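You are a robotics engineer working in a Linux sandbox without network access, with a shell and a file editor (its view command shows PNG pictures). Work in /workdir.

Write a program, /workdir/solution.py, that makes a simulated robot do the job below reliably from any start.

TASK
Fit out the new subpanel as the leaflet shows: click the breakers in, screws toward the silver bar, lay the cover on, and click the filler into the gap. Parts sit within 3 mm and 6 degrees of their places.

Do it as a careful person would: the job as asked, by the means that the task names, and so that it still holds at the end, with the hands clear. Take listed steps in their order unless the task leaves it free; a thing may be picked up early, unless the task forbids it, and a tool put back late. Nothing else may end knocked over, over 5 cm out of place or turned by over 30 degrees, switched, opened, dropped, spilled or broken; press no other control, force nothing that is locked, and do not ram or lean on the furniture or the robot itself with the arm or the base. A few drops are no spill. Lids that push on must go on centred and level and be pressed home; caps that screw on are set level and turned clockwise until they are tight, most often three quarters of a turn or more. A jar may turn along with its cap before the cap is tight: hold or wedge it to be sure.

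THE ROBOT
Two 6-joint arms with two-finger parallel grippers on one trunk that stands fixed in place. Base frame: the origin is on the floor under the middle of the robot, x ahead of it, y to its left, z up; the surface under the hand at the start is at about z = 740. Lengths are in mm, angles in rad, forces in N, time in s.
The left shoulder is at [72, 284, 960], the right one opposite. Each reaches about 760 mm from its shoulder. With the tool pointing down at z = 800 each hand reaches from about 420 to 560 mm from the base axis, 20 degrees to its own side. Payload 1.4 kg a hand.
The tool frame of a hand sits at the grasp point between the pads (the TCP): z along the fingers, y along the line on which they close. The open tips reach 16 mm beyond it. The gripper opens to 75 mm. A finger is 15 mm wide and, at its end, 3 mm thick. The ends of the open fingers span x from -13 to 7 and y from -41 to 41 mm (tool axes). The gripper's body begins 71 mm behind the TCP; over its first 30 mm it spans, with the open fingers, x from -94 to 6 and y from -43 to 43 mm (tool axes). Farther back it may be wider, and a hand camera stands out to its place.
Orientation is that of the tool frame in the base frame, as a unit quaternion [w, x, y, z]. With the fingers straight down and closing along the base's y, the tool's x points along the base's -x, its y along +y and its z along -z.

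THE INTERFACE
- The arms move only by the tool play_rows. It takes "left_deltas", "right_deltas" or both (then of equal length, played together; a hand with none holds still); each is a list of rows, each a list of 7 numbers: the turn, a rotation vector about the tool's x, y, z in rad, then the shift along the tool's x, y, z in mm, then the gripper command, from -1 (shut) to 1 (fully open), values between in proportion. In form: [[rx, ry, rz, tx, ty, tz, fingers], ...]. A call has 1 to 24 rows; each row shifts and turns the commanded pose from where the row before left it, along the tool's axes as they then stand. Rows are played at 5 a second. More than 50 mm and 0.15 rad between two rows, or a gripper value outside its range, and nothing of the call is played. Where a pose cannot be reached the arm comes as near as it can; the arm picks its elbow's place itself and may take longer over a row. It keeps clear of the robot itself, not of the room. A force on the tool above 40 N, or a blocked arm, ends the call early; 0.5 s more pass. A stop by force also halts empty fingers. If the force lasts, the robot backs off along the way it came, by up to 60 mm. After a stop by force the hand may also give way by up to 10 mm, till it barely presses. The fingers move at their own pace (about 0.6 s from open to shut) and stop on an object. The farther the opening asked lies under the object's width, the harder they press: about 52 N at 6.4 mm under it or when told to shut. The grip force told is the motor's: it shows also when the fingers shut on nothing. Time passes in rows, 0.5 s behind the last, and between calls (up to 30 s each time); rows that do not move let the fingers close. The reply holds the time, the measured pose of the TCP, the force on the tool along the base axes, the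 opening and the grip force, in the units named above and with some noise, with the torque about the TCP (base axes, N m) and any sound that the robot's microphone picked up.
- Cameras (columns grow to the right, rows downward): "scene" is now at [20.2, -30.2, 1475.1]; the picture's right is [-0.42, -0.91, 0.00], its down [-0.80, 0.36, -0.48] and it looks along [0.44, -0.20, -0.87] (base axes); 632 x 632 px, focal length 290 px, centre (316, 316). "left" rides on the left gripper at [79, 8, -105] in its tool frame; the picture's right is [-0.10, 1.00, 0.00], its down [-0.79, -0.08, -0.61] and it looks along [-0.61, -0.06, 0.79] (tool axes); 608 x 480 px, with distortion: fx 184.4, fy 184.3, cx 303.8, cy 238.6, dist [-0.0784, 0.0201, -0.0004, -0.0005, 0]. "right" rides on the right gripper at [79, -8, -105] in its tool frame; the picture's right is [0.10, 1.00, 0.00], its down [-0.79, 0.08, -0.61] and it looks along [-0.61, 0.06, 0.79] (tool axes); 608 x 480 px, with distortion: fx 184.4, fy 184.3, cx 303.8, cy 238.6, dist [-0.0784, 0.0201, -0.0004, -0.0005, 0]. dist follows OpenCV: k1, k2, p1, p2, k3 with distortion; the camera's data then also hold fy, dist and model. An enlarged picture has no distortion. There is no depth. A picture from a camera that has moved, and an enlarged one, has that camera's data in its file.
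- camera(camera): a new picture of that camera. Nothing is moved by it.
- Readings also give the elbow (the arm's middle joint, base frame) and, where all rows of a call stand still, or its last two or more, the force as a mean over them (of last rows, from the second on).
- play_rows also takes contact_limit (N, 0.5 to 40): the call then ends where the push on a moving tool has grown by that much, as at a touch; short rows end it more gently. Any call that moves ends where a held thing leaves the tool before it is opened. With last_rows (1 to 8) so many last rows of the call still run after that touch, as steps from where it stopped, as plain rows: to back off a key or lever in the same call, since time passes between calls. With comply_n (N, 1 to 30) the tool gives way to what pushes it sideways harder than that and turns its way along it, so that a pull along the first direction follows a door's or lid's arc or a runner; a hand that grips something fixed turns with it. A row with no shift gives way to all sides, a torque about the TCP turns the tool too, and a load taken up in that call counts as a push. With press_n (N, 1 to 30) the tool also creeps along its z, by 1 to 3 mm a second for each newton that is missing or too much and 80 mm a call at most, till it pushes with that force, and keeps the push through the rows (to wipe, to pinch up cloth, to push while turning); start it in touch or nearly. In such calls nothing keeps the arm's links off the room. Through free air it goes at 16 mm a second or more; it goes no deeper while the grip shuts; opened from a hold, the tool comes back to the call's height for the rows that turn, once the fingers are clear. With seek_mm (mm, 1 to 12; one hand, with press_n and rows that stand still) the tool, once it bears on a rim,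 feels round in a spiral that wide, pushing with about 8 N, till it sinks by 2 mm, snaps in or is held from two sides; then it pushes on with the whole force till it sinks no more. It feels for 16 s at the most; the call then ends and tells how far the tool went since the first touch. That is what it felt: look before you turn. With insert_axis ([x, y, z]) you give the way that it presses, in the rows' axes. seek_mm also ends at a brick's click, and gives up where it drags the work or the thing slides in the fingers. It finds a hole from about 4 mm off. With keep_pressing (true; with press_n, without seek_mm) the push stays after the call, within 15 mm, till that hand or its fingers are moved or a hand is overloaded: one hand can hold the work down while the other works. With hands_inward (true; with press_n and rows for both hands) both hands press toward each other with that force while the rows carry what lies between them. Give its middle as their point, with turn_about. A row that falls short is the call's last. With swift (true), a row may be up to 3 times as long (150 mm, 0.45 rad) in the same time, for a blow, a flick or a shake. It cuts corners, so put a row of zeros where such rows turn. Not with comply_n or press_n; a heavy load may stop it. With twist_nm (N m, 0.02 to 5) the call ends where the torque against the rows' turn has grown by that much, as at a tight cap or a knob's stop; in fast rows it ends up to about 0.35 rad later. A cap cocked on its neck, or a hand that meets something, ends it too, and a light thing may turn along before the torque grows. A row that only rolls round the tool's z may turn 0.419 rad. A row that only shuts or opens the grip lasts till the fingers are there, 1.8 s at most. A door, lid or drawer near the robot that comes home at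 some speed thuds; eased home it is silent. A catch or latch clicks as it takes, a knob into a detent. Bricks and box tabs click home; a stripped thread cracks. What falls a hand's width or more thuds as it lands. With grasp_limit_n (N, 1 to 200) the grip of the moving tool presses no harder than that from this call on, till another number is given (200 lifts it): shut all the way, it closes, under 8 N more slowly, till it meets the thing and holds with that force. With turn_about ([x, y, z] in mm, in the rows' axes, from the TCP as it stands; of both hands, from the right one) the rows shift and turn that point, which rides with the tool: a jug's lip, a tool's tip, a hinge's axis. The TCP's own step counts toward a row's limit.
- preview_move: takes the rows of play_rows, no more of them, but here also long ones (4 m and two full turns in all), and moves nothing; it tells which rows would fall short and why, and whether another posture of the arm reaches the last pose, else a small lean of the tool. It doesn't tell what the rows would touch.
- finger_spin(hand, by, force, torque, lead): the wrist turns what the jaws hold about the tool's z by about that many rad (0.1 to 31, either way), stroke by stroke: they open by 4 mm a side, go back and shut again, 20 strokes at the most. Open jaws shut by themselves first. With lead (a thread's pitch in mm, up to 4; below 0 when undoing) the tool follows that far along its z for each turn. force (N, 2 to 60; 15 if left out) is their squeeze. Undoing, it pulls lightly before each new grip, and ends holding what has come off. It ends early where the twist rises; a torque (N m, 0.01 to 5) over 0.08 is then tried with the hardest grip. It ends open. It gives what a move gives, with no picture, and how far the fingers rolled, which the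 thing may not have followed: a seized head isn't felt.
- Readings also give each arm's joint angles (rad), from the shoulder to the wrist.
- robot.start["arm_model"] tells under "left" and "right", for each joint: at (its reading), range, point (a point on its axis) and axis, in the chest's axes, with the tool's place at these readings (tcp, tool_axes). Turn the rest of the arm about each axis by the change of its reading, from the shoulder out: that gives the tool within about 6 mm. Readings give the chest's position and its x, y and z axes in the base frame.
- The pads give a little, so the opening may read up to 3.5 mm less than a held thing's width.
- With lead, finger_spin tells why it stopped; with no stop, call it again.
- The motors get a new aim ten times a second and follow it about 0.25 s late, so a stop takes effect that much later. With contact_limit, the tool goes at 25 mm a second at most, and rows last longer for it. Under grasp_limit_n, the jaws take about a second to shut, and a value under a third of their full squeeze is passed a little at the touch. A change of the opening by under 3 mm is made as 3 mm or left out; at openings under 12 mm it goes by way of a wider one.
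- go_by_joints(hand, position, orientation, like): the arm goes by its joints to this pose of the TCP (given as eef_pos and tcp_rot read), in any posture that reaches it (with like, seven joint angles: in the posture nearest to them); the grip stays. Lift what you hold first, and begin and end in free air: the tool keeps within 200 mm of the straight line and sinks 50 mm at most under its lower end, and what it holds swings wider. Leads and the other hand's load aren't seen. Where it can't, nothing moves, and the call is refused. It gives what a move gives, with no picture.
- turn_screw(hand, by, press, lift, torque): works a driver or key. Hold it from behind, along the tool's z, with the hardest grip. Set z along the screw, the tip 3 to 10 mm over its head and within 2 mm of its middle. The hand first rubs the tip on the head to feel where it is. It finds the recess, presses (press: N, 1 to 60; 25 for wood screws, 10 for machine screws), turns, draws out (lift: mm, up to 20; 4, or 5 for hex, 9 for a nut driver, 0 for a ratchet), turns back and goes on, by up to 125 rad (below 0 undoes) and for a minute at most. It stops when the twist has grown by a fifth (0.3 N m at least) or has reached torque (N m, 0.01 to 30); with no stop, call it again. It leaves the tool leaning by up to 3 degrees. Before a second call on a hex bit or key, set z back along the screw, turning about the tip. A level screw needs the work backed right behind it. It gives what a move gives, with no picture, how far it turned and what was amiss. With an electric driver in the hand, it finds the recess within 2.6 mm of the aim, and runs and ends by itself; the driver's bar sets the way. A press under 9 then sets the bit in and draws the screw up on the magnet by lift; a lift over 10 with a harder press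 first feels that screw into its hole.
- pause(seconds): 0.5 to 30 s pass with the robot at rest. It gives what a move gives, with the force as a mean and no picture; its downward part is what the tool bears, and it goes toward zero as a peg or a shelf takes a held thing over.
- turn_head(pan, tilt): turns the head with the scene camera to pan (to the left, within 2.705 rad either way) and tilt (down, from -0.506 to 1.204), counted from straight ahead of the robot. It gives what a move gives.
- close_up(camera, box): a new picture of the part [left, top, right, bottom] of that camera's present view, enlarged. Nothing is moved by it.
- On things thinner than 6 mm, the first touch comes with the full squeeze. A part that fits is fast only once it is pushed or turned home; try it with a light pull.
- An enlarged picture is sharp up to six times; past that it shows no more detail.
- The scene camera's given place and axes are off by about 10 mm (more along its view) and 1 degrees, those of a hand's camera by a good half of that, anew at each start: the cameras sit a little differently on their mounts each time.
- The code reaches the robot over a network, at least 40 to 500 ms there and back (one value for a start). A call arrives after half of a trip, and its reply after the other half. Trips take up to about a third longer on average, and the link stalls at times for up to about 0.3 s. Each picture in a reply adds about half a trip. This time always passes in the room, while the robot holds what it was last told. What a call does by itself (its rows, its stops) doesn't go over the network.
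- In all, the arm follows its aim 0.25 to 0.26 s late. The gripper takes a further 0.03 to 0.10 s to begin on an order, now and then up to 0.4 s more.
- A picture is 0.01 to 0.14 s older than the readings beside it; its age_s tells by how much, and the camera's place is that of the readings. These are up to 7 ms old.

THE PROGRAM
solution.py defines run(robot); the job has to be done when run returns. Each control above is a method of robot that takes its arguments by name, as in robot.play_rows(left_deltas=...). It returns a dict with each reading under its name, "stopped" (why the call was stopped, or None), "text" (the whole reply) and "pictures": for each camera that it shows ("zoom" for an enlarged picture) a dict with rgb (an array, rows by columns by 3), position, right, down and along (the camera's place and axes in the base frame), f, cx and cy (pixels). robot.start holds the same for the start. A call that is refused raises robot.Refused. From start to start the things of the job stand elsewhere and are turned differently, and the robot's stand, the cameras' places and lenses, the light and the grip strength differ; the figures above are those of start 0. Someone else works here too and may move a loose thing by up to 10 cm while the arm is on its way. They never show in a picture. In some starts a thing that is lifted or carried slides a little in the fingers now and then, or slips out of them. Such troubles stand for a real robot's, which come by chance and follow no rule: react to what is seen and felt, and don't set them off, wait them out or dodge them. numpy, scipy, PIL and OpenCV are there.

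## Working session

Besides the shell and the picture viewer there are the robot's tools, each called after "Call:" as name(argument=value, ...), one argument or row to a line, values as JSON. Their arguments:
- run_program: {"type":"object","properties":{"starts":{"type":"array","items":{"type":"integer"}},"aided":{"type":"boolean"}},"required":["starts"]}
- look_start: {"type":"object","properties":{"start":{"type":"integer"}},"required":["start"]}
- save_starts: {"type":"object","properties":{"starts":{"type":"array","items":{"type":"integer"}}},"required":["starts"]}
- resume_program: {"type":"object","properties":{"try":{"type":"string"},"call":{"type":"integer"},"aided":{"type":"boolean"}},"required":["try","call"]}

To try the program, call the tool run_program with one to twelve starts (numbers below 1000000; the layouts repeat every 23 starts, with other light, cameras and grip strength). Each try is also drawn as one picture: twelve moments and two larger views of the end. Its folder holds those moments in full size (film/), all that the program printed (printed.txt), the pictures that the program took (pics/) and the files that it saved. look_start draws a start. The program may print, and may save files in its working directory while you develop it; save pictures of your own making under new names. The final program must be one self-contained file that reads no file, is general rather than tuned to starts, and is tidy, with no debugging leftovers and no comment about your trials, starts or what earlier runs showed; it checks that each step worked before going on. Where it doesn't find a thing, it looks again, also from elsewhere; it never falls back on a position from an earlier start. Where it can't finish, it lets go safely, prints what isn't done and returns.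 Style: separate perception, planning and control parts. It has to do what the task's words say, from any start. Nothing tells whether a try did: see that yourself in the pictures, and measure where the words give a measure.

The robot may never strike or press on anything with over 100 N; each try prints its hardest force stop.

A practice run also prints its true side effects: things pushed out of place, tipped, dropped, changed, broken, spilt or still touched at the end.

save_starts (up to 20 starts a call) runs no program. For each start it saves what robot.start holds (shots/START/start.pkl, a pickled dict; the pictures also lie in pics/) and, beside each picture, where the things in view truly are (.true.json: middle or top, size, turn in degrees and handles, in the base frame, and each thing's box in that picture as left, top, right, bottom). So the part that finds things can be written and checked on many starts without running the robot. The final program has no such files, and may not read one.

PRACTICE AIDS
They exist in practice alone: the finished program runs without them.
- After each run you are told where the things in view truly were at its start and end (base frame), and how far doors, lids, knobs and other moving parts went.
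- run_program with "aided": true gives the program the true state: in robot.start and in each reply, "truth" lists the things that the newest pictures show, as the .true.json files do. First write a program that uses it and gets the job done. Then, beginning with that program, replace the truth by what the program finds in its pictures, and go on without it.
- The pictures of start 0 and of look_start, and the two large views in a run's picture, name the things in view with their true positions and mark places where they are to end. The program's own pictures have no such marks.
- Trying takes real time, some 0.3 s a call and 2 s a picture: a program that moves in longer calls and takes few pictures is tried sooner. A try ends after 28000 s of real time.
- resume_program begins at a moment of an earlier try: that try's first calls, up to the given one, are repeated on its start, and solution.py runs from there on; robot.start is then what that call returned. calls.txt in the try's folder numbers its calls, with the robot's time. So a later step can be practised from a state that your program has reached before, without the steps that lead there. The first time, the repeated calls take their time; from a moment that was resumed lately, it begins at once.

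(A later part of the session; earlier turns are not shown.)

```bash
cd /workdir; cat src/e_hand.py src/e2_colour.py src/h_eyes.py src/k_survey.py
```

```text
# ======================================================================================
# The hand and the arm as spheres, for clearance
# ======================================================================================

OPEN = 75.0
TIP = 15.0
PAD = np.array([3.0, 0.0, TIP - 5])


def finger_back(z):
    """Where a finger's slanted edge lies along the tool's x."""
    return np.interp(z, (-52, -35, -2, 8, 14), (-92, -52, -18, -7, -3))


def finger_spheres():
    """x, y beyond the pad, z and radius of the spheres that fill one finger."""
    spheres = []
    for z in (13.5, 10.5, 7, 3, -2, -8, -15, -23, -32, -42, -52):
        radius = np.interp(z, (-52, -32, -15, 13.5), (13, 8, 4.5, 1.5))
        back = finger_back(z)
        count = int(np.ceil((8 - back - 2 * radius) / (1.6 * radius + 1))) + 1
        spheres += [(x, radius, z, radius) for x in np.linspace(back + radius, 8 - radius, count)]
    return np.array(spheres)


FINGER = finger_spheres()
HAND_BODY = np.array([(x, y, -78, 13) for x in (-83, -57, -31, -5) for y in (-32, 0, 32)]
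                     + [(-44, 0, -105, 33), (-80, 0, -100, 17), (-44, 0, -135, 35), (-44, 0, -178, 58)]
                     + [(x, 0, -112, 10) for x in (0, 20, 40, 60)] + [(86, 0, -111, 25)], float)
SIGHT_LINE = np.linspace([64, 0, -80, 9], [19, 0, -13, 3], 8)


def hand_spheres(opening):
    finger = FINGER + [0, opening / 2, 0, 0]
    return np.concatenate([finger, finger * [1, -1, 1, 1], HAND_BODY])


def link_spheres(skeleton):
    """Spheres along upper arm and forearm for a stack of skeletons."""
    shoulder, elbow, wrist = (skeleton[:, k, None] for k in range(3))
    t = np.linspace(0, 1, 5)[:, None]
    centres = np.concatenate([shoulder + t[2:-1] * (elbow - shoulder), elbow + t * (wrist - elbow)], 1)
    return centres, np.array([55, 55, 62, 52, 48, 48, 52], float)


def hand_solids(opening):
    """Convex solids that hold the fingers and their rail, as planes in the tool frame."""
    finger = np.array([[0, -1, 0, 0.5], [1, 0, 0, 9], [0, 0, 1, 15], [0, 0, -1, 75],
                       [-0.62, 0, 0.78, 12.5], [0, 0.92, 0.39, 9]])
    finger[:, 3] += finger[:, 1] * opening / 2
    rail = Block((-100, 10), sym(max(45, opening / 2 + 30)), (-90, -58)).planes()
    return np.array([finger, finger * [1, -1, 1, 1], rail])
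# ======================================================================================
# Perception: colours
# ======================================================================================

# Redness and greenness of the toggle against the body, and the body's brightness against the table.
COLOURS = {"twenty": (0.9, -0.3, -0.1), "fifteen": (-0.6, 0.0, -0.7),
           "ground fault": (0.0, 0.0, 0.4), "double": (-0.1, 0.45, -0.75)}


def skin_pixels(view, shape, T, block, solids, step, inset):
    """Pixels spread over what is seen of one block of a shape."""
    points, normals = block.skin(step, inset)
    eye = apply(inv(T), view.T[:3, 3])
    seen = (np.sum(normals * unit(eye - points), 1) > 0.15) & ~blocked(points + 0.2 * normals, eye, shape.solids)
    if len(solids):
        seen &= ~blocked(apply(T, points), view.T[:3, 3], solids)
    pixels = view.project(apply(T, points[seen]))
    return pixels[view.inside(pixels)]


def body_tones(view, shape, T, solids):
    """The tone of a part's first block, and that of the table round it."""
    pixels = skin_pixels(view, shape, T, shape.blocks[0], solids, 4, 2)
    radius = 0.7 * np.linalg.norm(np.ptp(shape.corners, axis=0))
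    ring = np.array([rot_z(a) @ [radius, 0, 0] for a in range(0, 360, 12)]) + [*apply(T, shape.middle)[:2], TABLE]
    ground = np.median(view.sample(view.tone, view.project(ring)), 0)
    return (np.median(view.sample(view.tone, pixels), 0) if len(pixels) else ground), ground


def read_toggle(view, shape, T, solids):
    """The toggle's tone, and how much (-1 to 1) its place speaks for T against T reversed."""
    poses, toggle = [T, T @ HALF_TURN], shape.blocks[2]
    shared, own = [], []
    for mine, other in (poses, poses[::-1]):
        pixels = skin_pixels(view, shape, mine, toggle, solids, 1.2, 0.8)
        outline = cv2.convexHull(view.project(apply(other, toggle.corners())).astype(np.float32))
        both = np.array([cv2.pointPolygonTest(outline, p.tolist(), False) > 0 for p in pixels], bool)
        if min(both.sum(), (~both).sum()) < 3:
            return None, 0.0
        tones = view.sample(view.tone, pixels)
        shared.append(tones[both])
        own.append(tones[~both])
    tone = np.median(np.concatenate(shared), 0)
    as_is, reverse = (np.linalg.norm((t - tone) @ (np.eye(3) - 0.25), axis=1).mean() for t in own)
    return tone, (reverse - as_is) / (reverse + as_is + 0.15)


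def colour_misfits(view, shape, T, solids):
    """How badly a breaker's colours suit each kind."""
    body, ground = body_tones(view, shape, T, solids)
    toggle = read_toggle(view, shape, T, solids)[0]
    red, green, blue = np.full(3, np.nan) if toggle is None else toggle - body
    seen = np.array([red - blue, green - (red + blue) / 2, np.mean(body - ground)])
    return {kind: np.nansum(np.log1p(((seen - expected) / [0.3, 0.2, 0.25]) ** 2)) for kind, expected in COLOURS.items()}
# ======================================================================================
# Perception: keeping track of things
# ======================================================================================

RESTING = np.r_[0.3, 0.3, 0.4, np.radians([0.3, 0.3, 0.3])]
NO_SOLIDS = np.zeros((0, 6, 4))


def zoom_box(lens, local, least):
    """The part of a picture that holds some points given in the camera's frame."""
    size = np.array([lens.width, lens.height], float)
    pixels = np.clip(lens.pixels(local[local[:, 2] > 0.35 * np.linalg.norm(local, axis=1)]), 0, size)
    if not len(pixels):
        return None
    share = np.clip((np.ptp(pixels, axis=0) / size).max(), least, 0.9)
    middle = np.clip((pixels.min(0) + pixels.max(0)) / 2, share * size / 2, (1 - share / 2) * size)
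    return [*(middle - share * size / 2), *(middle + share * size / 2)]


def padded(points, margin):
    return (points[:, None] + margin * np.concatenate([np.eye(3), -np.eye(3)])).reshape(-1, 3)


def calibrate_mount(arm):
    """Find the camera's true place on the hand from the outline of the fingers."""
    view = arm.snapshot([204, 170, 404, 328])
    view.T, outline = arm.mount_told, finger_outline(arm.read("finger_gap"))
    depths = [pose(None, view.T[:3, 2] * d) for d in range(-18, 19, 3)]
    fit = max((fit_shape(view, outline, T, freedom(6, 0.4), (8, 4, 3), pivot=view.T[:3, 3], prior=np.eye(4))
               for _, T in EdgeMaps(view, 3).best_shifts(outline, depths, 80)[:4]), key=lambda f: f.score)
    if fit.score > 0.6:
        arm.mount = inv(fit.T) @ arm.mount_told
    return fit.score > 0.6


class Eyes:
    """Keeps the belief about the things in step with what the cameras see."""

    def __init__(self, belief, things):
        self.belief, self.things = belief, things
        self.rng = np.random.default_rng(0)

    def screens(self, sensor, view, but):
        """Solids that may hide a thing from a camera."""
        solids = [sensor.screens(view, but)]
        for thing in self.things:
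            if thing is not but and thing.anchor is not None:
                solids.append(moved_solids(thing.shape.solids, thing.T, 1.0))
        return np.concatenate(solids)

    def shoot(self, arm, points, margin):
        camera = arm.pose() @ arm.mount
        return arm.snapshot(zoom_box(arm.lens, apply(inv(camera), padded(points, margin)), 0.25))

    def doubt(self, sensor, thing):
        return np.linalg.norm(self.belief.relation(sensor, thing, RESTING)[1][:, :3], 2)

    def best_fit(self, view, shape, T, spread, pivot, solids, slides=()):
        """The best fit within the spread round a pose; slides are tried along a shape that repeats in x."""
        refine = lambda start, reaches: fit_shape(view, shape, start, spread, reaches, solids, pivot, T)
        span = 3.5 * np.linalg.norm(spread[:, :3], 2) * view.f[0] / np.linalg.norm(pivot - view.T[:3, 3])
        starts = [T]
        if span > 8:
            trials = [T] + [nudged(T, x @ spread, pivot) for x in self.rng.normal(size=(24 if span < 60 else 60, 6))]
            starts += [found for _, found in EdgeMaps(view, 3).best_shifts(shape, trials, min(span, 150), solids)[:3]]
        fit = max((refine(start, (8, 4, 3)) for start in starts), key=lambda f: f.merit)
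        if len(slides) and fit.score:
            poses = [shifted(fit.T, fit.T[:3, 0] * d) for d in slides]
            best = poses[Edges(view, shape, fit.T, 0, solids).ratings(poses).argmax()]
            fit = max(fit, refine(best, (3, 2)), key=lambda f: f.merit)
        return fit

    def look(self, sensor, thing, view=None):
        """Find a resting thing near where it is expected. Gives the picture, or None if it is not there."""
        if view is None:
            view = self.shoot(sensor, thing.corners, 20 + 2.5 * self.doubt(sensor, thing))
        solids = self.screens(sensor, view, thing)
        slides = np.arange(-30, 30.1, 0.75) if thing.kind == "panel" else ()
        for last in (False, True):
            H, spread = self.belief.relation(sensor, thing, RESTING)
            fit = self.best_fit(view, thing.shape, thing.T, spread, thing.middle, solids, slides)
            if last or fit.merit < 0.3 or not thing.reconsider(view, fit, solids):
                break
        if fit.merit < 0.4:
            return None
        self.belief.absorb(H, spread, fit.step, fit.information)
        sensor.aim(view)
        thing.examine(view, self.screens(sensor, view, thing))
        return view

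    def look_in_hand(self, arm, view=None, doubt=1.0):
        """Find how the load sits between the fingers."""
        shape = arm.load.shape
        if view is None:
            view = self.shoot(arm, apply(arm.pose() @ arm.hold, shape.corners), 15)
        spread = freedom((2 * doubt, 0.4, 2 * doubt), (1, 3 * doubt, 1), view.tool[:3, :3])
        fit = self.best_fit(view, shape, view.tool @ arm.hold, spread, apply(view.tool, PAD),
                            self.screens(arm, view, arm.load))
        if fit.merit < 0.35:
            return None
        arm.hold = inv(view.tool) @ fit.T
        return view
# ======================================================================================
# Perception: searching the table
# ======================================================================================

def plan_view(tiles):
    """Enlarged pictures joined into one that looks straight down, a pixel to a millimetre of table."""
    eye, width, height = tiles[0].T[:3, 3], 1700, 950
    picture = {"f": eye[2] - TABLE, "cx": 700 - eye[1], "cy": 1100 - eye[0], "position": eye,
               "right": -EY, "down": -EX, "along": -EZ, "rgb": np.zeros((height, width, 3), np.uint8)}
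    plan = View(picture)
    corners = np.array([[400, 300], [1200, 300], [1200, 800], [400, 800]], np.float32)
    total, weight = np.zeros((height, width, 3), np.float32), np.full((height, width), 1e-6, np.float32)
    for tile in tiles:
        warp = cv2.getPerspectiveTransform(tile.project(plan.on_plane(corners, TABLE)).astype(np.float32), corners)
        ramp = lambda n: np.minimum(np.arange(n), np.arange(n)[::-1]).astype(np.float32) ** 2
        feather = cv2.warpPerspective(np.minimum.outer(ramp(tile.height), ramp(tile.width)), warp, (width, height))
        total += feather[..., None] * cv2.warpPerspective(tile.rgb, warp, (width, height), flags=cv2.INTER_CUBIC)
        weight += feather
    return View({**picture, "rgb": (total / weight[..., None]).astype(np.uint8)})


def distinct(points, distance):
    """Indices of the points that lie apart from all earlier ones."""
    kept = []
    for k, point in enumerate(points):
        if all(np.linalg.norm((point - points[j])[:2]) > distance for j in kept):
            kept.append(k)
    return kept


def cells(xs, ys):
    return list(itertools.product(xs, ys))


class Survey:
    """One search of a plan view. What is accounted for is erased, so that the rest stands out."""

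    UPRIGHT, ON_SIDE, ON_END = np.eye(3), rot_y(90), rot_x(90)

    def __init__(self, eyes, sensor, picture, plan, small_cells, span):
        self.eyes, self.sensor, self.picture, self.view = eyes, sensor, picture, plan
        self.coarse, self.fine = EdgeMaps(plan, 5), EdgeMaps(plan, 3)
        self.small_cells, self.span = small_cells, span

    @classmethod
    def of_table(cls, eyes, head, arms):
        plan = plan_view(head.tiles())
        head.aim(plan)
        survey = cls(eyes, head, plan, plan, cells((280, 490, 700), range(-800, 600, 200)), 120)
        for arm in arms:
            survey.erase(padded(apply(arm.pose(), hand_spheres(OPEN)[:, :3]), 45))
        return survey

    @classmethod
    def of_spot(cls, eyes, arm, point):
        picture, steps = eyes.shoot(arm, point[None], 190), np.array([-100, 0, 100])
        survey = cls(eyes, arm, picture, plan_view([picture]), cells(point[0] + steps, point[1] + steps), 60)
        for side in np.split(apply(picture.tool, hand_spheres(arm.read("finger_gap"))[:2 * len(FINGER), :3]), 2):
            survey.erase(padded(side, 8))
        for thing in eyes.things:
            if thing.anchor is not None:
                survey.erase(padded(thing.corners, 2))
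        return survey

    def erase(self, points):
        self.coarse.erase(points)
        self.fine.erase(points)

    def screens(self):
        return self.eyes.screens(self.sensor, self.picture, None)

    def confirm(self, thing):
        """Whether a thing is where it is believed to be."""
        if self.eyes.look(self.sensor, thing, self.picture) is None:
            return False
        self.erase(padded(thing.corners, 0 if isinstance(thing, Breaker) else 3))
        return True

    def sweep(self, maps, shape, rest, headings, centres, span):
        """Likely poses of a shape round some spots of the table, best first."""
        found = []
        for x, y in centres:
            poses = [shifted(spun(rest, shape.middle, h), [x, y, 0]) for h in headings]
            found += maps.best_shifts(shape, poses, span, None, EZ)[:5]
        poses = [T for _, T in sorted(found, key=lambda f: -f[0])]
        return [poses[k] for k in distinct([apply(T, shape.middle) for T in poses], 30)]

    def polish(self, shape, poses, span):
        """The best fit on the table near any of some poses."""
        solids = self.screens()
        fits = [fit_shape(self.view, shape, T, freedom((8, 8, 1.5), (0.5, 0.5, 5)), (7, 4, 3), solids)
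                for _, T in self.fine.best_shifts(shape, poses, span, solids, EZ)[:2]]
        if not fits:
            return 0.0, poses[0]
        fit = max(fits, key=lambda f: f.score)
        turn = twist_between(poses[0], fit.T, np.zeros(3))
        level = spun(poses[0], shape.middle, heading(rot(turn[3:])[:, 0]))
        return min(fit.score, 1.25 * fit.least), shifted(level, (apply(fit.T, shape.middle) - apply(level, shape.middle)) * [1, 1, 0])

    def find_large(self, thing):
        rest = pose(None, TABLE * EZ)
        poses = self.sweep(self.coarse, thing.shape, rest, range(0, 360, 6), cells((400, 680), range(-800, 600, 300)), 180)
        turns = [a + b for a in (0, -4, -2, 2, 4) for b in (0, 180)]
        fits = [self.polish(thing.shape, [spun(T, thing.shape.middle, a) for a in turns], 25) for T in poses[:4]]
        self.adopt(thing, max(fits, key=lambda f: f[0])[1])

    def find_leaflet(self, thing):
        rest = pose(rot_z(-90) @ rot_x(64), TABLE * EZ)
        poses = self.sweep(self.coarse, thing.shape, rest, range(-18, 19, 3), cells([750], range(-800, 600, 300)), 180)
        fits = [self.polish(thing.shape, [spun(T, thing.shape.middle, a) for a in (0, -2, 2)], 25) for T in poses[:4]]
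        score, T = max(fits, key=lambda f: f[0])
        if score > 0.35:
            thing.put(T, 20, 3)
            self.erase(thing.corners)

    def adopt(self, thing, T):
        near = thing.lost_near
        thing.put(T, 20, 5)
        if not self.confirm(thing):
            thing.lose(near)

    def small_fits(self, shapes, rests, limit):
        """For likely spots one after the other, the best score, shape and pose."""
        lists = [self.sweep(self.fine, shapes[0], resting(shapes[0], R), range(0, 360, 15), self.small_cells, self.span)
                 for R in rests[:2]]
        spots = [apply(T, shapes[0].middle) for rank in itertools.zip_longest(*lists) for T in rank if T is not None]
        for k in distinct(spots, 25)[:limit]:
            guesses = []
            for shape, R in itertools.product(shapes, rests):
                poses = [spun(resting(shape, R, spots[k]), shape.middle, h) for h in range(0, 360, 12)]
                guesses += [(score, shape, T) for score, T in self.fine.best_shifts(shape, poses, 36, None, EZ)[:1]]
            best = sorted(guesses, key=lambda g: -g[0])[:3]
            fits = [(*self.polish(shape, [spun(T @ end, shape.middle, a) for a in (0, -5, 5)], 9), shape)
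                    for score, shape, T in best if score > 0.2 for end in (np.eye(4), HALF_TURN)]
            if fits:
                yield max(fits, key=lambda f: f[0])

    def find_breakers(self, breakers):
        """Find as many breakers as are missing and tell their kinds apart."""
        shapes, found = sorted({b.shape for b in breakers}, key=lambda s: s.blocks[0].half[0]), []
        solids = self.screens()
        for score, T, shape in self.small_fits(shapes, (self.ON_SIDE, self.UPRIGHT, self.ON_END), 70):
            twin, twin_score = best_twin(self.view, shape, T, solids)
            if twin_score > score + 0.02:
                score, T = max((score, T), self.polish(shape, [T @ twin], 6), key=lambda f: f[0])
            middle = apply(T, shape.middle)
            if score > 0.49 and all(np.linalg.norm(middle - apply(K, s.middle)) > 35 for K, s, _ in found):
                found.append((T, shape, colour_misfits(self.view, shape, T, solids)))
                self.erase(middle + 0.9 * (apply(T, shape.corners) - middle))
            if len(found) == len(breakers):
                break
        costs = np.array([[misfits[b.kind] + 9 * (shape is not b.shape) for b in breakers] for _, shape, misfits in found])
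        for i, k in zip(*linear_sum_assignment(costs.reshape(len(found), len(breakers)))):
            T = found[i][0]
            breakers[k].forget()
            self.adopt(breakers[k], resting(breakers[k].shape, T[:3, :3], apply(T, found[i][1].middle)))

    def find_filler(self, filler):
        solids, best = self.screens(), (0.5, None)
        for score, T, shape in self.small_fits([filler.shape], (self.UPRIGHT, self.ON_SIDE), 60):
            body, ground = body_tones(self.view, shape, T, solids)
            if np.mean(body - ground) < -0.3 and score > best[0]:
                best = (score, T)
            if best[0] > 0.65:
                break
        if best[1] is not None:
            self.adopt(filler, best[1])

    def find_small(self, things):
        breakers = [t for t in things if isinstance(t, Breaker)]
        if breakers:
            self.find_breakers(breakers)
        for thing in things:
            if thing.kind == "filler":
                self.find_filler(thing)
```

```bash
cd /workdir; cat src/i_plan.py src/j_route.py src/l_push.py
```

```text
# ======================================================================================
# Planning: clearance and paths
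# ======================================================================================

class Obstacles:
    """The table and a set of boxes above it."""

    def __init__(self, blocks):
        self.middles, self.halves, self.axes = (
            np.array([getattr(b, key) for b in blocks], np.float32) for key in ("middle", "half", "axes"))
        self.reach = np.einsum("bij,bj->bi", np.abs(self.axes), self.halves)

    def clearance(self, centres, radii, cap=30.0, table=True):
        """For each row of spheres the least room left, up to the cap."""
        room = np.full(centres.shape[:2], cap, np.float32)
        if table:
            room = np.minimum(room, centres[..., 2] - radii - TABLE)
        flat, room = centres.reshape(-1, 3).astype(np.float32), room.reshape(-1)
        radii = np.broadcast_to(radii, centres.shape[:2]).reshape(-1)
        low, high = (flat - radii[:, None]).min(0) - cap, (flat + radii[:, None]).max(0) + cap
        for k in np.flatnonzero(((self.middles + self.reach > low) & (self.middles - self.reach < high)).all(1)):
            d = np.abs((flat - self.middles[k]) @ self.axes[k]) - self.halves[k]
            outside = np.maximum(d, 0)
            depth = np.sqrt(np.einsum("pi,pi->p", outside, outside)) + np.minimum(d.max(1), 0)
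            room = np.minimum(room, depth - radii)
        return room.reshape(centres.shape[:2]).min(1)

    def room(self, poses, spheres, **options):
        """The same for spheres that ride with each of a stack of poses."""
        centres = spheres[:, :3] @ poses[:, :3, :3].transpose(0, 2, 1) + poses[:, None, :3, 3]
        return self.clearance(centres, spheres[:, 3], **options)


def filled(shape, size=14.0):
    """Spheres that fill a shape's blocks."""
    spheres = []
    for block in shape.blocks:
        radius = min(block.half.min(), size / 2)
        lines = [np.linspace(radius - h, h - radius, 1 + int(np.ceil(2 * (h - radius) / size))) for h in block.half]
        grid = np.stack(np.meshgrid(*lines), -1).reshape(-1, 3)
        spheres.append(np.column_stack([block.middle + grid @ block.axes.T, np.full(len(grid), radius)]))
    return np.concatenate(spheres)


def joint_line(a, b, step=0.06):
    return a + np.linspace(0, 1, 2 + int(np.abs(b - a).max() / step))[:, None] * (b - a)


def find_path(arm, obstacles, spheres, goal, rng, margin=14.0):
    """Tool poses along straight lines in joint space from where the arm is to the goal, or None."""
    start, end = arm.solve(np.array([arm.pose(), goal]))[0]

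    def room(line):
        poses = arm.place(line)
        links, radii = link_spheres(arm.solve(poses)[3])
        return np.minimum(obstacles.room(poses, spheres), obstacles.clearance(links, radii, table=False))

    ends = np.array([start, end])
    tips, slack = arm.place(ends)[:, :3, 3], room(ends) - 1.5

    def clear(a, b):
        line = joint_line(a, b, 0.03)
        away = np.linalg.norm(arm.place(line)[:, None, :3, 3] - tips, axis=-1)
        return (room(line) >= np.minimum((slack + 0.15 * away).min(1), margin)).all()

    def lifted(q, amount):
        return np.clip(q + amount * np.array([0, -0.45, 0.1, 0.05, 0, 0]), *(arm.kin.limits + [0.25, -0.25]).T)

    routes = [[]] + [[lifted(start, a), lifted(end, a)] for a in (0.3, 0.6, 1.0, 1.5)]
    for k in range(150):
        spread = np.array([0.1, 0.15, 0.25, 0.25, 0.2, 0.3]) * (0.4 + k / 75)
        routes.append([lifted(q + rng.normal(size=6) * spread, rng.uniform(0.2, 1.5)) for q in ends])
    for route in routes:
        stops = [start, *route, end]
        if all(clear(a, b) for a, b in zip(stops, stops[1:])):
            line = np.concatenate([joint_line(a, b, 0.09)[1:] for a, b in zip(stops, stops[1:])])
            return [*arm.place(line[:-1]), goal]
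    return None
# ======================================================================================
# Planning: grasps, and routes of a part from grasp to grasp by way of the table
# ======================================================================================

BACK_OFF = 35.0


class Grasp:
    """The tool's pose in a part's frame, closing across a block of it."""

    def __init__(self, block, axis, approach, flip, anchor, retreat, others, spare=16.0, margin=1.2):
        closing = np.eye(3)[axis] * (-1 if flip else 1)
        R = np.column_stack([np.cross(closing, approach), closing, approach])
        self.T, self.width = pose(R, anchor - R @ PAD), 2 * block.half[axis]
        self.opening = min(self.width + spare, OPEN)
        spheres = np.concatenate([hand_spheres(self.width), hand_spheres(self.opening)])
        for _ in range(6):
            room = min((b.depth(apply(self.T, spheres[:, :3])) - spheres[:, 3]).min() for b in others)
            self.T = shifted(self.T, retreat * max(margin - room, 0))
        lines = [[m] if k == axis else np.arange(m - h + 0.5, m + h, 1.0)
                 for k, (m, h) in enumerate(zip(block.middle, block.half))]
        points = np.stack(np.meshgrid(*lines), -1).reshape(-1, 3)
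        x, _, z = apply(inv(self.T), points).T
        covered = points[(z < TIP - 1) & (x < 8) & (x > finger_back(z))]
        self.area = np.count_nonzero((z < TIP - 1) & (z > -12) & (x < 8) & (x > finger_back(z)))
        self.footprint = (covered.min(0) + covered.max(0)) / 2 if len(covered) else anchor
        self.penalty = 0.0


def leaning_grasps(block, axis, leans, height, others, spare=16.0, depth=0.0):
    """Grasps across a block from above, leaning about the line on which the fingers close."""
    sideways = np.eye(3)[1 - axis]
    grasps = []
    for flip, lean in itertools.product((False, True), np.radians(sorted({*leans, *np.negative(leans)}))):
        anchor = np.r_[block.middle[:2], height] + sideways * np.sin(lean) * depth
        grasps.append(Grasp(block, axis, -np.sin(lean) * sideways - np.cos(lean) * EZ, flip, anchor, EZ, others, spare))
    return grasps


def firm(grasps, least, ample):
    for grasp in grasps:
        grasp.penalty += 0.35 * max(0, ample - grasp.area) / (ample - least)
    return [g for g in grasps if g.area >= least]


def breaker_grasps(shape):
    body, nose, toggle = shape.blocks
    grasps = leaning_grasps(nose, 1, (0, 12, 24, 35), 56, [body, toggle])
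    for grasp in grasps:
        grasp.T = shifted(grasp.T, -grasp.footprint[0] * EX)
    grasps += leaning_grasps(nose, 1, (45, 52, 58, 66, 78, 90), 56, [body, toggle], depth=nose.half[0] - 15.5)
    for flip, side, end, lean in itertools.product((False, True), (1, -1), (1, -1), (0, 20, 35, 48)):
        approach = rot_z(side * end * lean) @ (-side * EX)
        anchor = np.array([side * (body.half[0] - 13), end * 27, 26])
        grasps.append(Grasp(body, 2, approach, flip, anchor, end * EY, [nose, toggle], margin=3.0))
        grasps[-1].penalty = 0.2
    return firm(grasps, 95, 130)


def cover_grasps(shape):
    corners = np.concatenate([b.corners() for b in shape.blocks[4:]])
    collar = Block(*np.stack([corners.min(0), corners.max(0)], 1))
    return firm(leaning_grasps(collar, 1, (0, 12, 24, 33), collar.low[2] + 4, shape.blocks[:4]), 90, 130)


def filler_grasps(shape):
    plug, flange, handle = shape.blocks
    grasps = [g for axis in (0, 1) for g in leaning_grasps(handle, axis, (0, 12, 24, 35, 45, 52), 15, [flange], 14 - 4 * (1 - axis))]
    return firm(grasps, 45, 80)


def shortfall(value, least, ample):
    """A cost that grows as a margin shrinks, and has no bound under the least one."""
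    return np.where(value < least, np.inf, np.maximum(ample - value, 0) ** 2 / (ample - least) ** 2)


def backed(poses, distance):
    return shifted(poses, -distance * poses[..., :3, 2])


def guarded(opening):
    """The hand's spheres, with more to spare round its body than round its fingertips, and its camera's sight."""
    spheres = hand_spheres(opening)
    spheres[:, 3] += np.clip(-spheres[:, 2] / 25, 0, 4)
    return np.concatenate([spheres, SIGHT_LINE])


def strain(arm, tools, lift=25.0):
    """The cost of working at each of a stack of tool poses, by the arm's reach and joints."""
    cost = np.zeros(len(tools))
    for poses in (tools, backed(tools, BACK_OFF), raised(tools, lift)):
        alive = np.isfinite(cost)
        if alive.any():
            _, reach, turn, _ = arm.solve(poses[alive])
            cost[alive] = np.maximum(cost[alive], 0.6 * shortfall(reach, 4, 30) + 0.6 * shortfall(turn, 0.05, 0.25))
    return cost


def crowding(arm, obstacles, tools, grasp):
    """The cost of working at each of a stack of tool poses, by the room round hand and arm."""
    wide, shut = guarded(grasp.opening), guarded(grasp.width)
    room = np.min([obstacles.room(backed(tools, d), wide) for d in (0, BACK_OFF / 2, BACK_OFF)]
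                  + [obstacles.room(raised(tools, h), shut) + 0.5 for h in (0, 12, 30)], 0)
    links = obstacles.clearance(*link_spheres(arm.solve(tools)[3]), table=False)
    return 0.8 * shortfall(np.minimum(room, links), 2, 9)


def workable(arm, obstacles, tool, opening):
    """Whether the hand can work at a pose at all, now that things are known more closely than when planned."""
    _, reach, turn, _ = arm.solve(tool[None])
    return reach[0] > 0 and turn[0] > 0 and obstacles.room(tool[None], hand_spheres(opening))[0] > 0


class Router:
    """Finds the cheapest series of picks and set-downs that brings a part to a goal."""

    def __init__(self, arms, shape, grasps, rests, spots):
        self.shape, self.body = shape, filled(shape)
        self.holds = [(arm, grasp) for arm in arms for grasp in grasps]
        turned = np.array([pose(rot_z(yaw)) for yaw in range(0, 360, 20)])
        level = Obstacles([Block(sym(1), sym(1), sym(1))])
        self.places, self.strain = [], []
        for rest in (resting(shape, R) for R in rests):
            places = np.concatenate([shifted(turned @ rest, [x, y, 0]) for x, y in spots])
            costs = np.full((len(places), len(self.holds)), np.inf, np.float32)
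            for k, (arm, grasp) in enumerate(self.holds):
                room = level.room((rest @ grasp.T)[None], guarded(grasp.opening))[0]
                near = np.linalg.norm(places[:, :2, 3] - arm.kin.base[:2], axis=1) < 640
                if room >= 2:
                    costs[near, k] = strain(arm, places[near] @ grasp.T) + grasp.penalty + 0.8 * shortfall(room, 2, 9)
            useful = np.isfinite(costs).any(1)
            self.places.append(places[useful])
            self.strain.append(costs[useful])
        self.places, self.strain = np.concatenate(self.places), np.concatenate(self.strain)

    def holding(self, arm):
        """The costs of the holds for a route that starts with an arm's present one."""
        return np.array([0 if hold == (arm, arm.grasp) else np.inf for hold in self.holds])

    def costs_at(self, T, obstacles, lift=25.0, among=None):
        """The cost of each hold with the part at one pose."""
        costs = np.full(len(self.holds), np.inf)
        for k in range(len(costs)) if among is None else np.flatnonzero(np.isfinite(among)):
            arm, grasp = self.holds[k]
            tool = (T @ grasp.T)[None]
            if tool[0, 2, 2] < -0.2:
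                cost = strain(arm, tool, lift)[0] + grasp.penalty
                if np.isfinite(cost):
                    costs[k] = cost + crowding(arm, obstacles, tool, grasp)[0]
        return costs

    def route(self, start, goal, obstacles, fewest=0):
        """From the costs of the holds at start and goal: the total cost and the (hold, place) steps."""
        free = obstacles.room(self.places, np.array([[*self.shape.middle, 0]]), cap=200, table=False)
        radius = np.sort(np.ptp(self.shape.corners, axis=0))[1] / 2
        rows = np.flatnonzero(free > radius + 12)
        costs = self.strain[rows] + (0.3 * np.maximum(radius + 90 - free[rows], 0) / 80)[:, None]
        checked = set()
        for _ in range(400):
            to_go, choices = [goal], []
            for _ in range(4):
                leave = costs + to_go[-1]
                via = costs + (leave.min(1) + 1.0)[:, None]
                choices.append((via.argmin(0), leave.argmin(1)))
                to_go.append(via.min(0))
            totals = start + np.array(to_go)
            totals[:fewest] = np.inf
            depth, hold = np.unravel_index(totals.argmin(), totals.shape)
            if not np.isfinite(totals.min()):
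                break
            steps = []
            for place_for, hold_for in choices[:depth][::-1]:
                steps.append((hold, place_for[hold]))
                hold = hold_for[place_for[hold]]
            unchecked = [row for _, row in steps if row not in checked]
            if not unchecked:
                return totals.min(), [(k, self.places[rows[row]]) for k, row in steps] + [(hold, None)]
            for row in unchecked:
                checked.add(row)
                T = self.places[rows[row]]
                fits = obstacles.room(T[None], self.body, table=False)[0] > 15
                costs[row] = np.maximum(costs[row], self.costs_at(T, obstacles, among=costs[row])) if fits else np.inf
        return np.inf, []
# ======================================================================================
# Planning: sliding a thing over the table with the shut fingers
# ======================================================================================

POSTURES = np.array([rot_z(swing) @ rot_y(elevation - 90) @ DOWN @ rot_z(roll)
                     for swing in (-22, 0, 22) for elevation in (20, 25, 31, 38, 46, 56, 70, 85)
                     for roll in (-90, -65, -35, 0, 35, 65, 90)])


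class Face:
    """A place where a fingertip may bear on a thing: on a side, to push it, or on its top, to drag it."""

    def __init__(self, point, normal, top, tip):
        self.point, self.normal, self.top, self.tip = point, normal, top, tip
        self.on_top = normal[2] > 0.9
        self.directions = [rot_z(a) @ EX for a in range(0, 360, 20)] if self.on_top else [rot_z(a) @ -normal for a in (0, -15, 15)]


def faces_of(thing, blocks, bite):
    faces, T, size = [], thing.T, np.ptp(thing.shape.corners @ thing.T[:3, :3].T, axis=0)
    free = lambda point, room: thing.shape.depth(apply(inv(T), point)) > room
    spread = lambda span: np.linspace(-span, span, 1 + 2 * int(np.ceil(np.sqrt(span) / 2))) if span > 0 else [0.0]
    for block in (b.moved(T) for b in blocks):
        up = int(np.abs(block.axes[2]).argmax())
        top, level = block.middle[2] + block.half[up], sorted({0, 1, 2} - {up})
        for k, sign in itertools.product(level, (1, -1)):
            normal, along = sign * block.axes[:, k], 3 - k - up
            tipping = top - TABLE > 0.75 * np.ptp(thing.corners @ normal) / 2 + 12
            for s in spread(block.half[along] - 5):
                point = block.middle + normal * block.half[k] + block.axes[:, along] * s
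                tip = TABLE + 3 if tipping else max(TABLE + 3, top - bite)
                if free(np.r_[(point + 5 * normal)[:2], tip + 3], 2):
                    faces.append(Face(point, normal, top, tip))
        if top - TABLE < 0.4 * np.hypot(*size[:2]) and block.half[level].min() > 5:
            for s in itertools.product(*(spread(h - 22) for h in block.half[level])):
                point = np.r_[(block.middle + block.axes[:, level] @ s)[:2], top]
                if free(point + 6 * EZ, 5.5):
                    faces.append(Face(point, EZ, np.inf, top))
    return faces


def sliding(thing, face, force, length, steps=8):
    """The motions of a thing, one step after the other, under a force that keeps its direction in the thing."""
    size = np.ptp(thing.shape.corners @ thing.T[:3, :3].T, axis=0)
    lever = (face.point - thing.middle) * [1, 1, 0]
    turn = np.cross(lever, force) / (0.4 * np.hypot(*size[:2])) ** 2 * (0.6 if face.on_top else 1)
    scale = min(length / np.linalg.norm(force + np.cross(turn, lever)), 0.4 / (abs(turn[2]) + 1e-9)) / steps
    step = nudged(np.eye(4), np.r_[force, turn] * scale, thing.middle)
    return np.array(list(itertools.accumulate([step] * steps, np.matmul)))


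def touching(arm, face):
    """Tool poses, one for each posture, that touch a face, and how far from its tip each does so."""
    R = rot_z(heading(face.point - arm.kin.base)) @ POSTURES
    fingers = hand_spheres(0)[:2 * len(FINGER)]
    centres, radii = fingers[:, :3] @ R.transpose(0, 2, 1), fingers[:, 3]
    height = face.tip - (centres[..., 2] - radii)[:, fingers[:, 2] > 5].min(1)
    below = centres[..., 2] + height[:, None] - 0.5 * radii < face.top
    ahead = np.where(below, radii - centres @ face.normal, -np.inf)
    first = ahead.argmax(1)
    contact = centres[np.arange(len(R)), first] - radii[first, None] * face.normal
    tools = np.tile(np.eye(4), (len(R), 1, 1))
    tools[:, :3, :3], tools[:, :2, 3], tools[:, 2, 3] = R, face.point[:2] - contact[:, :2], height
    overhang = np.linalg.norm(R @ PAD - contact, axis=1) - 6 if face.on_top else (R @ PAD - contact) @ face.normal
    return tools, np.maximum(overhang, 0) * (8 if face.on_top else 1)


def stroke_for(arm, face, way, own, others):
    """The cost and poses of the best posture for a push along a way: above the start, at it, and onward."""
    tools, overhang = touching(arm, face)
    offsets = [5 * face.normal + h * EZ for h in (45, 22, 10, 0)] + [p - face.point for p in way]
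    cost = overhang / 60
    for offset in (offsets[0], offsets[3], offsets[-1]):
        _, reach, turn, _ = arm.solve(shifted(tools, offset))
        cost = cost + 0.3 * shortfall(reach, 2, 25) + 0.3 * shortfall(turn, 0.05, 0.25)
    spheres = guarded(0)
    for k in np.argsort(cost)[:min(40, np.isfinite(cost).sum())]:
        poses = np.array([shifted(tools[k], offset) for offset in offsets])
        room = min(own.room(poses[:4], spheres).min(), others.room(poses, spheres, table=False).min() - 3)
        if room > 1.5 and others.clearance(*link_spheres(arm.solve(poses)[3]), table=False).min() > 10:
            return cost[k], [poses[0], *poses[3:]]
    return np.inf, None


def plan_push(arms, thing, faces, others, wish, length):
    """The stroke that lowers wish(poses) the most: arm, whether it drags, tool poses and the thing's new pose, or None."""
    T, body = thing.T, filled(thing.shape)
    own = Obstacles([b.moved(T) for b in thing.shape.blocks])
    least_room = min(8, others.room(T[None], body, table=False)[0] - 0.5)
    pushes = [(face, sliding(thing, face, force, length * (1 + face.on_top))) for face in faces for force in face.directions
              if min(np.linalg.norm((face.point - arm.kin.base)[:2]) for arm in arms) < 770]
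    gains = [wish(T[None]) - wish(motions @ T) for _, motions in pushes]
    best, plan = 0.5, None
    for k in np.argsort([-g.max() for g in gains]):
        face, motions = pushes[k]
        if gains[k].max() <= best:
            break
        free = np.cumprod(others.room(motions @ T, body, table=False) > least_room)
        last = int((gains[k] * free).argmax())
        gain = gains[k][last] * free[last]
        for arm in arms if gain > best else ():
            cost, tools = stroke_for(arm, face, [apply(M, face.point) for M in motions[:last + 1]], own, others)
            if gain / (1 + 0.5 * cost) > best:
                best, plan = gain / (1 + 0.5 * cost), (arm, face.on_top, tools, motions[last] @ T)
    return plan
```

```bash
cd /workdir; cat src/m_site.py src/g_robot.py
```

```text
# ======================================================================================
# Planning: the things on the table, and what to do with them next
# ======================================================================================

SHELF = Block((-200, 160), sym(420), (0, 900))
WALL = Block((950, 1100), sym(1500), (0, 2000))
COVER_SEAT = pose(None, [0, 0, 60.0])
FILLER_SEAT = pose(None, [slot_x(GAP_SLOT), SLOT_LINE + 0.25, 71.3])


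def breaker_seat(slot):
    return pose(None, [slot_x(slot), SLOT_LINE, SLOT_FLOOR - 0.8])


class Site:
    """The things of the job. A part that is in its seat becomes a piece of the panel."""

    def __init__(self, belief, arms):
        self.arms = arms
        self.leaflet, self.panel = Thing(belief, "leaflet", leaflet_shape()), Thing(belief, "panel", panel_shape())
        self.cover, self.filler = Thing(belief, "cover", cover_shape()), Thing(belief, "filler", filler_shape())
        single, double = breaker_shape(12.6), breaker_shape(25.2)
        breakers = [Breaker(belief, kind, double if kind == "double" else single) for kind in LEAFLET.values()]
        self.things = [self.leaflet, self.panel, self.cover, self.filler, *breakers]
        self.filled, self.routers, self.spots = {}, {}, None

    def placed(self):
        return [t for t in self.things if t.anchor is not None]

    def loose(self, kind):
        return [t for t in self.things if t.kind == kind]

    def loose_breakers(self):
        return [t for t in self.things if isinstance(t, Breaker)]

    def sort_breakers(self):
        """Deal the kinds out anew among the loose breakers, by all that has been seen of them."""
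        breakers = self.loose_breakers()
        costs = np.reshape([b.misfits[other.kind] + 1e3 * (b.shape is not other.shape) - 0.1 * (b is other)
                            for b in breakers for other in breakers], (len(breakers),) * 2)
        for breaker, kind in zip(breakers, [breakers[k].kind for k in linear_sum_assignment(costs)[1]]):
            breaker.kind = kind

    def attach(self, part, seat):
        self.things.remove(part)
        self.panel.shape = self.panel.shape.joined(part.shape, seat)

    def obstacles(self, *but, more=()):
        blocks = [b.moved(T) for t, T in ((t, t.T) for t in self.placed() if t not in but) for b in t.shape.blocks]
        return Obstacles([*blocks, *more, SHELF, WALL])

    def obstacles_round(self, slot):
        """The obstacles without the breaker in a slot."""
        seat = breaker_seat(slot)
        blocks = [b.moved(self.panel.T) for b in self.panel.shape.blocks if not np.allclose(b.frame, seat)]
        return self.obstacles(self.panel, more=blocks)

    def mark_spots(self):
        """Spots for setting things down: in easy reach, and between things that stand on the table."""
        y = np.concatenate([t.corners[:, 1] for t in self.placed()])
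        grid = np.array(list(itertools.product(range(270, 586, 45), np.arange(y.min() + 60, y.max() - 80, 45))))
        reach = np.min([np.linalg.norm(grid - arm.kin.base[:2], axis=1) for arm in self.arms], 0)
        self.spots = grid[reach < 540]

    def router(self, part):
        if part.shape not in self.routers:
            rests = [np.eye(3), rot_y(90), rot_y(-90)] if isinstance(part, Breaker) else [np.eye(3)]
            grasps = {"cover": cover_grasps, "filler": filler_grasps}.get(part.kind, breaker_grasps)(part.shape)
            self.routers[part.shape] = Router(self.arms, part.shape, grasps, rests, self.spots)
        return self.routers[part.shape]

    def seats(self):
        """Each part that is still to go in, with its seat, and the slot of a breaker."""
        slots = [(self.loose(kind)[0], breaker_seat(s), s) for s, kind in LEAFLET.items() if s not in self.filled]
        rest = [(self.cover, COVER_SEAT, None), (self.filler, FILLER_SEAT, None)]
        return slots + [entry for entry in rest if entry[0] in self.things]

    def handy_panel_pose(self):
        """Where the panel should stand so that every seat is in easy reach."""
        steps = np.array([(x, y, 0) for x in range(0, -161, -20) for y in (0, -30, 30)])
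        places = shifted(np.tile(self.panel.T, (len(steps), 1, 1)), steps)
        worst = np.zeros(len(places))
        for part, seat, _ in self.seats():
            costs = [strain(arm, places @ seat @ grasp.T, 80) + grasp.penalty + 2 * (1 + grasp.T[2, 2])
                     for arm, grasp in self.router(part).holds if grasp.T[2, 2] < -0.8]
            worst = np.maximum(worst, np.minimum(np.min(costs, 0), 5))
        distance = np.linalg.norm(steps, axis=1)
        return places[np.argmin(worst + 0.004 * distance + 0.3 * (distance > 0))]

    def slot_order(self):
        """The slots from one end of the row to the other, whichever way leaves the hands more room."""
        def cost(order):
            total, before = 0.0, []
            for slot in order:
                part, T = self.loose(LEAFLET[slot])[0], self.panel.T @ breaker_seat(slot)
                obstacles = self.obstacles(*self.loose_breakers(), more=before)
                total += min(self.router(part).costs_at(T, obstacles, 80).min(), 9)
                before = before + [b.moved(T) for b in part.shape.blocks]
            return total
        return min(sorted(LEAFLET), sorted(LEAFLET, reverse=True), key=cost)

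    def in_the_way(self, goal):
        """The lane that the panel sweeps on its way to a goal, and the loose things in it."""
        X, Y = np.abs(self.panel.shape.corners).max(0)[:2] + 12
        lane = [Block(sym(X), sym(Y), (0, 60), frame=blend(self.panel.T, goal, t)) for t in (0.25, 0.5, 0.75, 1)]
        things = [t for t in self.placed() if t not in (self.panel, self.leaflet)]
        body = filled(self.panel.shape, 10)
        way = np.array([blend(self.panel.T, goal, t) for t in np.linspace(0, 1, 9)])
        rooms = [Obstacles([b.moved(t.T) for b in t.shape.blocks]).room(way, body, table=False) for t in things]
        return lane, [t for t, room in zip(things, rooms) if room.min() < min(room[0] - 1, 14)]

    def toward_hands(self, part, obstacles):
        """A wish for a thing to lie nearer to an arm, and in the open."""
        radius = np.linalg.norm(np.ptp(part.corners, axis=0)[:2]) / 2.8
        arm = min(self.arms, key=lambda a: np.linalg.norm((part.middle - a.kin.base)[:2]))
        low, high = self.spots.min(0), self.spots.max(0)

        def wish(poses):
            middles = (poses @ np.r_[part.shape.middle, 1])[:, :2]
            reach = np.linalg.norm(middles - arm.kin.base[:2], axis=1)
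            room = obstacles.room(poses, np.array([[*part.shape.middle, radius]]), cap=70, table=False)
            outside = np.linalg.norm(middles - np.clip(middles, low, high + [300, 0]), axis=1)
            return np.abs(reach - np.clip(reach, 330, 430)) + 0.5 * (70 - room) + outside
        return wish

    def toward_pose(self, goal):
        def wish(poses):
            turn = np.linalg.norm(poses[:, :3, 0] - goal[:3, 0], axis=1)
            return np.linalg.norm(poses[:, :3, 3] - goal[:3, 3], axis=1) + 120 * turn
        return wish
# ======================================================================================
# Control: the link to the robot and its arms
# ======================================================================================

class Setback(Exception):
    """A step went otherwise than planned, so the table has to be looked over again."""


class Link:
    """Makes the calls, keeps the newest readings and counts the catches heard to take and to let go."""

    def __init__(self, robot):
        self.robot, self.last, self.clicks = robot, dict(robot.start), 0

    def call(self, name, **arguments):
        try:
            reply = getattr(self.robot, name)(**arguments)
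        except self.robot.Refused as refusal:
            raise Setback(f"{name} was refused: {refusal}") from None
        self.last.update(reply)
        heard = " ".join(line for line in reply["text"].splitlines() if line.startswith("heard"))
        self.clicks += heard.count("snap") - heard.count("pop")
        return reply

    def picture(self, camera, box=None):
        if box is None:
            return View(self.call("camera", camera=camera)["pictures"][camera])
        return View(self.call("close_up", camera=camera, box=[float(b) for b in box])["pictures"]["zoom"])


class Head:
    """The scene camera, whose true place is learnt along with the rest."""

    def __init__(self, link, belief):
        self.link, self.belief = link, belief
        self.part = belief.add(np.r_[10, 10, 14, np.radians([1, 1, 1])])

    def tiles(self):
        self.link.call("turn_head", pan=-0.15, tilt=0.95)
        return [self.link.picture("scene", [left, top, left + 170, top + 170])
                for top in (178, 332) for left in (0, 154, 308, 462)]

    def aim(self, view):
        self.position = view.told[:3, 3]
        view.T = nudged(view.told, self.belief.mean[self.part], self.position)

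    def errors(self, pivot):
        return transport(pivot - self.position)

    def screens(self, view, but):
        return NO_SOLIDS


class Arm:
    """One arm. Poses are true ones; the errors of its readings are learnt from its camera."""

    OFFSETS = np.radians([0.5, 0.5, 0.8, 2.2, 2.0, 2.0])
    SAG = np.radians([0, 0.5, 1.0, 4.0, 4.0, 0]) / 1000
    BASE = np.array([10.0, 8.0, 4.0])
    LOCAL = np.r_[2.5, 2.5, 2.5, np.radians([0.7, 0.7, 0.7])]
    SOFTNESS = np.array([3.5, 3.3, 2.2, 30, 28, 80]) * 1e-6

    def __init__(self, link, belief, side):
        self.link, self.belief, self.side = link, belief, side
        self.kin = Kinematics(link.last["arm_model"][side], np.array(link.last["chest position"]))
        self.lens = View(link.last["pictures"][side])
        self.mount_told = self.mount = inv(self.reading()) @ self.lens.told
        self.part = belief.add(np.r_[self.OFFSETS, self.SAG, self.BASE, self.LOCAL],
                               np.r_[np.zeros(6), self.SAG, np.zeros(9)])
        self.last_seen = self.joints()
        self.opening, self.load, self.grasp, self.hold = OPEN, None, None, None

    def read(self, key):
        return self.link.last[f"{self.side}_{key}"]

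    def reading(self):
        w, x, y, z = self.read("tcp_rot")
        return pose(Rotation.from_quat([x, y, z, w]).as_matrix(), self.read("eef_pos"))

    def joints(self):
        return np.array(self.read("joint angles"))[Kinematics.JOINTS]

    def error_matrix(self, q, T):
        """The tool's twist for each unknown: joint offsets, sag, the arm's place and a local rest."""
        J = self.kin.jacobian(q)
        lever = -(transport(T[:3, :3] @ [-38, 0, -120]) @ J)[2]
        return np.hstack([J, J * lever, np.eye(6, 3), np.eye(6) * self.memory(q)])

    def memory(self, q):
        return np.exp(-np.linalg.norm(q - self.last_seen))

    def errors(self, pivot):
        T = self.reading()
        return transport(pivot - T[:3, 3]) @ self.error_matrix(self.joints(), T)

    def corrected(self, T, q):
        return nudged(T, self.error_matrix(q, T) @ self.belief.mean[self.part], T[:3, 3])

    def pose(self):
        return self.corrected(self.reading(), self.joints())

    def order_for(self, T):
        """The reading at which the tool is truly at T."""
        order = T
        for _ in range(3):
            order = T @ inv(self.corrected(order, self.kin.inverse(order[None])[0][0])) @ order
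        return order

    def base_shift(self):
        return self.belief.mean[self.part[12:15]]

    def solve(self, poses):
        """True joint angles, spare reach, spare turn and skeleton for a stack of poses."""
        q, reach, skeleton = self.kin.inverse(shifted(poses, -self.base_shift()))
        turn = np.minimum(self.kin.spare_turn(q), self.kin.spare_turn(q - self.belief.mean[self.part[:6]]))
        return q, reach, turn, skeleton + self.base_shift()

    def place(self, q):
        return shifted(self.kin.forward(q), self.base_shift())

    def snapshot(self, box=None):
        view = self.link.picture(self.side, box)
        q = self.joints()
        self.belief.fade(self.part[15:], self.memory(q), self.LOCAL)
        self.last_seen = q
        view.tool_told = view.told @ inv(self.mount_told)
        self.aim(view)
        return view

    def aim(self, view):
        """Put the newest picture's camera where it is now believed to be."""
        view.tool = self.corrected(view.tool_told, self.last_seen)
        view.T = view.tool @ self.mount

    def screens(self, view, but):
        """The solids of the hand and its load."""
        solids = moved_solids(hand_solids(self.read("finger_gap")), view.tool)
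        if self.load is None or self.load is but:
            return solids
        return np.concatenate([solids, moved_solids(self.load.shape.solids, view.tool @ self.hold, 1.0)])

    def grip_value(self):
        return float(np.clip(2 * self.opening / OPEN - 1, -1, 1))

    def rows(self, poses, step=40.0, turn=7.0):
        rows, A = [], self.reading()
        for T in poses:
            start, goal = A, self.order_for(T)
            distance, angle = gap(start, goal)
            count = max(1, int(np.ceil(max(distance / step, angle / turn))))
            for k in range(count):
                B = blend(start, goal, (k + 1) / count)
                move, A = inv(A) @ B, B
                rows.append([*rotvec(move[:3, :3]).tolist(), *move[:3, 3].tolist(), self.grip_value()])
        return rows

    def play(self, rows, **options):
        """Play rows. Gives whether they ended early at a touch."""
        while rows:
            stopped = self.link.call("play_rows", **{f"{self.side}_deltas": rows[:24]}, **options)["stopped"] or ""
            rows = rows[24:]
            if self.load is not None and ("left the tool" in stopped or self.read("finger_gap") < self.grasp.width - 5):
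                lost, self.load, self.opening = self.load, None, self.grasp.opening
                lost.lose(self.pose()[:3, 3])
                for _ in range(2):
                    self.link.call("play_rows", **{f"{self.side}_deltas": [[0.0] * 6 + [self.grip_value()]] * 3})
                raise Setback(f"the {lost.kind} slipped out of the fingers")
            if "as much as was asked" in stopped:
                return True
            if stopped:
                raise Setback(f"the {self.side} arm was held up")
        return False

    def still(self, count):
        self.play([[0.0] * 6 + [self.grip_value()]] * count)

    def follow(self, poses, step=40.0, turn=7.0, **options):
        return self.play(self.rows(poses, step, turn), **options)

    def shift(self, vector, step=12.0):
        self.follow([shifted(self.pose(), vector)], step)

    def settle(self, T, shift=0.6, turn=0.5, tries=3):
        for _ in range(tries):
            distance, angle = gap(self.pose(), T)
            if distance < shift and angle < turn:
                break
            self.follow([T], 12)

    def feel_down(self, T, near=6.0, beyond=0.0):
        """Go down to a pose, the last part in short steps, till the tool is held up. Gives the height left."""
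        height = lambda: self.pose()[2, 3] - T[2, 3]
        free = np.clip(self.read("force")[2], -2, 1)
        if height() > near + 4:
            self.follow([raised(T, near)], 5, contact_limit=22)
        for _ in range(30):
            if self.read("force")[2] > free + 7.5 or height() < 1 - beyond:
                break
            self.follow([raised(T, max(height() - 3.5, -beyond))])
        return height()

    def bear(self, force):
        """Change the command toward a push straight down through the load, and no other force or torque."""
        T, J = self.pose(), self.kin.jacobian(self.joints())
        lever = np.zeros(3) if self.load is None else T[:3, :3] @ apply(self.hold, self.load.shape.middle)
        wanted = force * np.r_[EZ, np.cross(lever, EZ)]
        felt = np.r_[self.read("force"), 1000 * np.array(self.read("wrist_torque"))]
        self.follow([nudged(T, 0.8 * J @ (self.SOFTNESS * (J.T @ (felt - wanted))), T[:3, 3])], 15, 3)

    def relax(self):
        """Take all push away, so that the tool does not spring when it lets go."""
        self.bear(0)
        for _ in range(4):
            self.bear(-1)
            if abs(self.read("force")[2] + 1) < 2:
                break

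    def set_opening(self, opening):
        self.opening = opening
        self.still(3)
```

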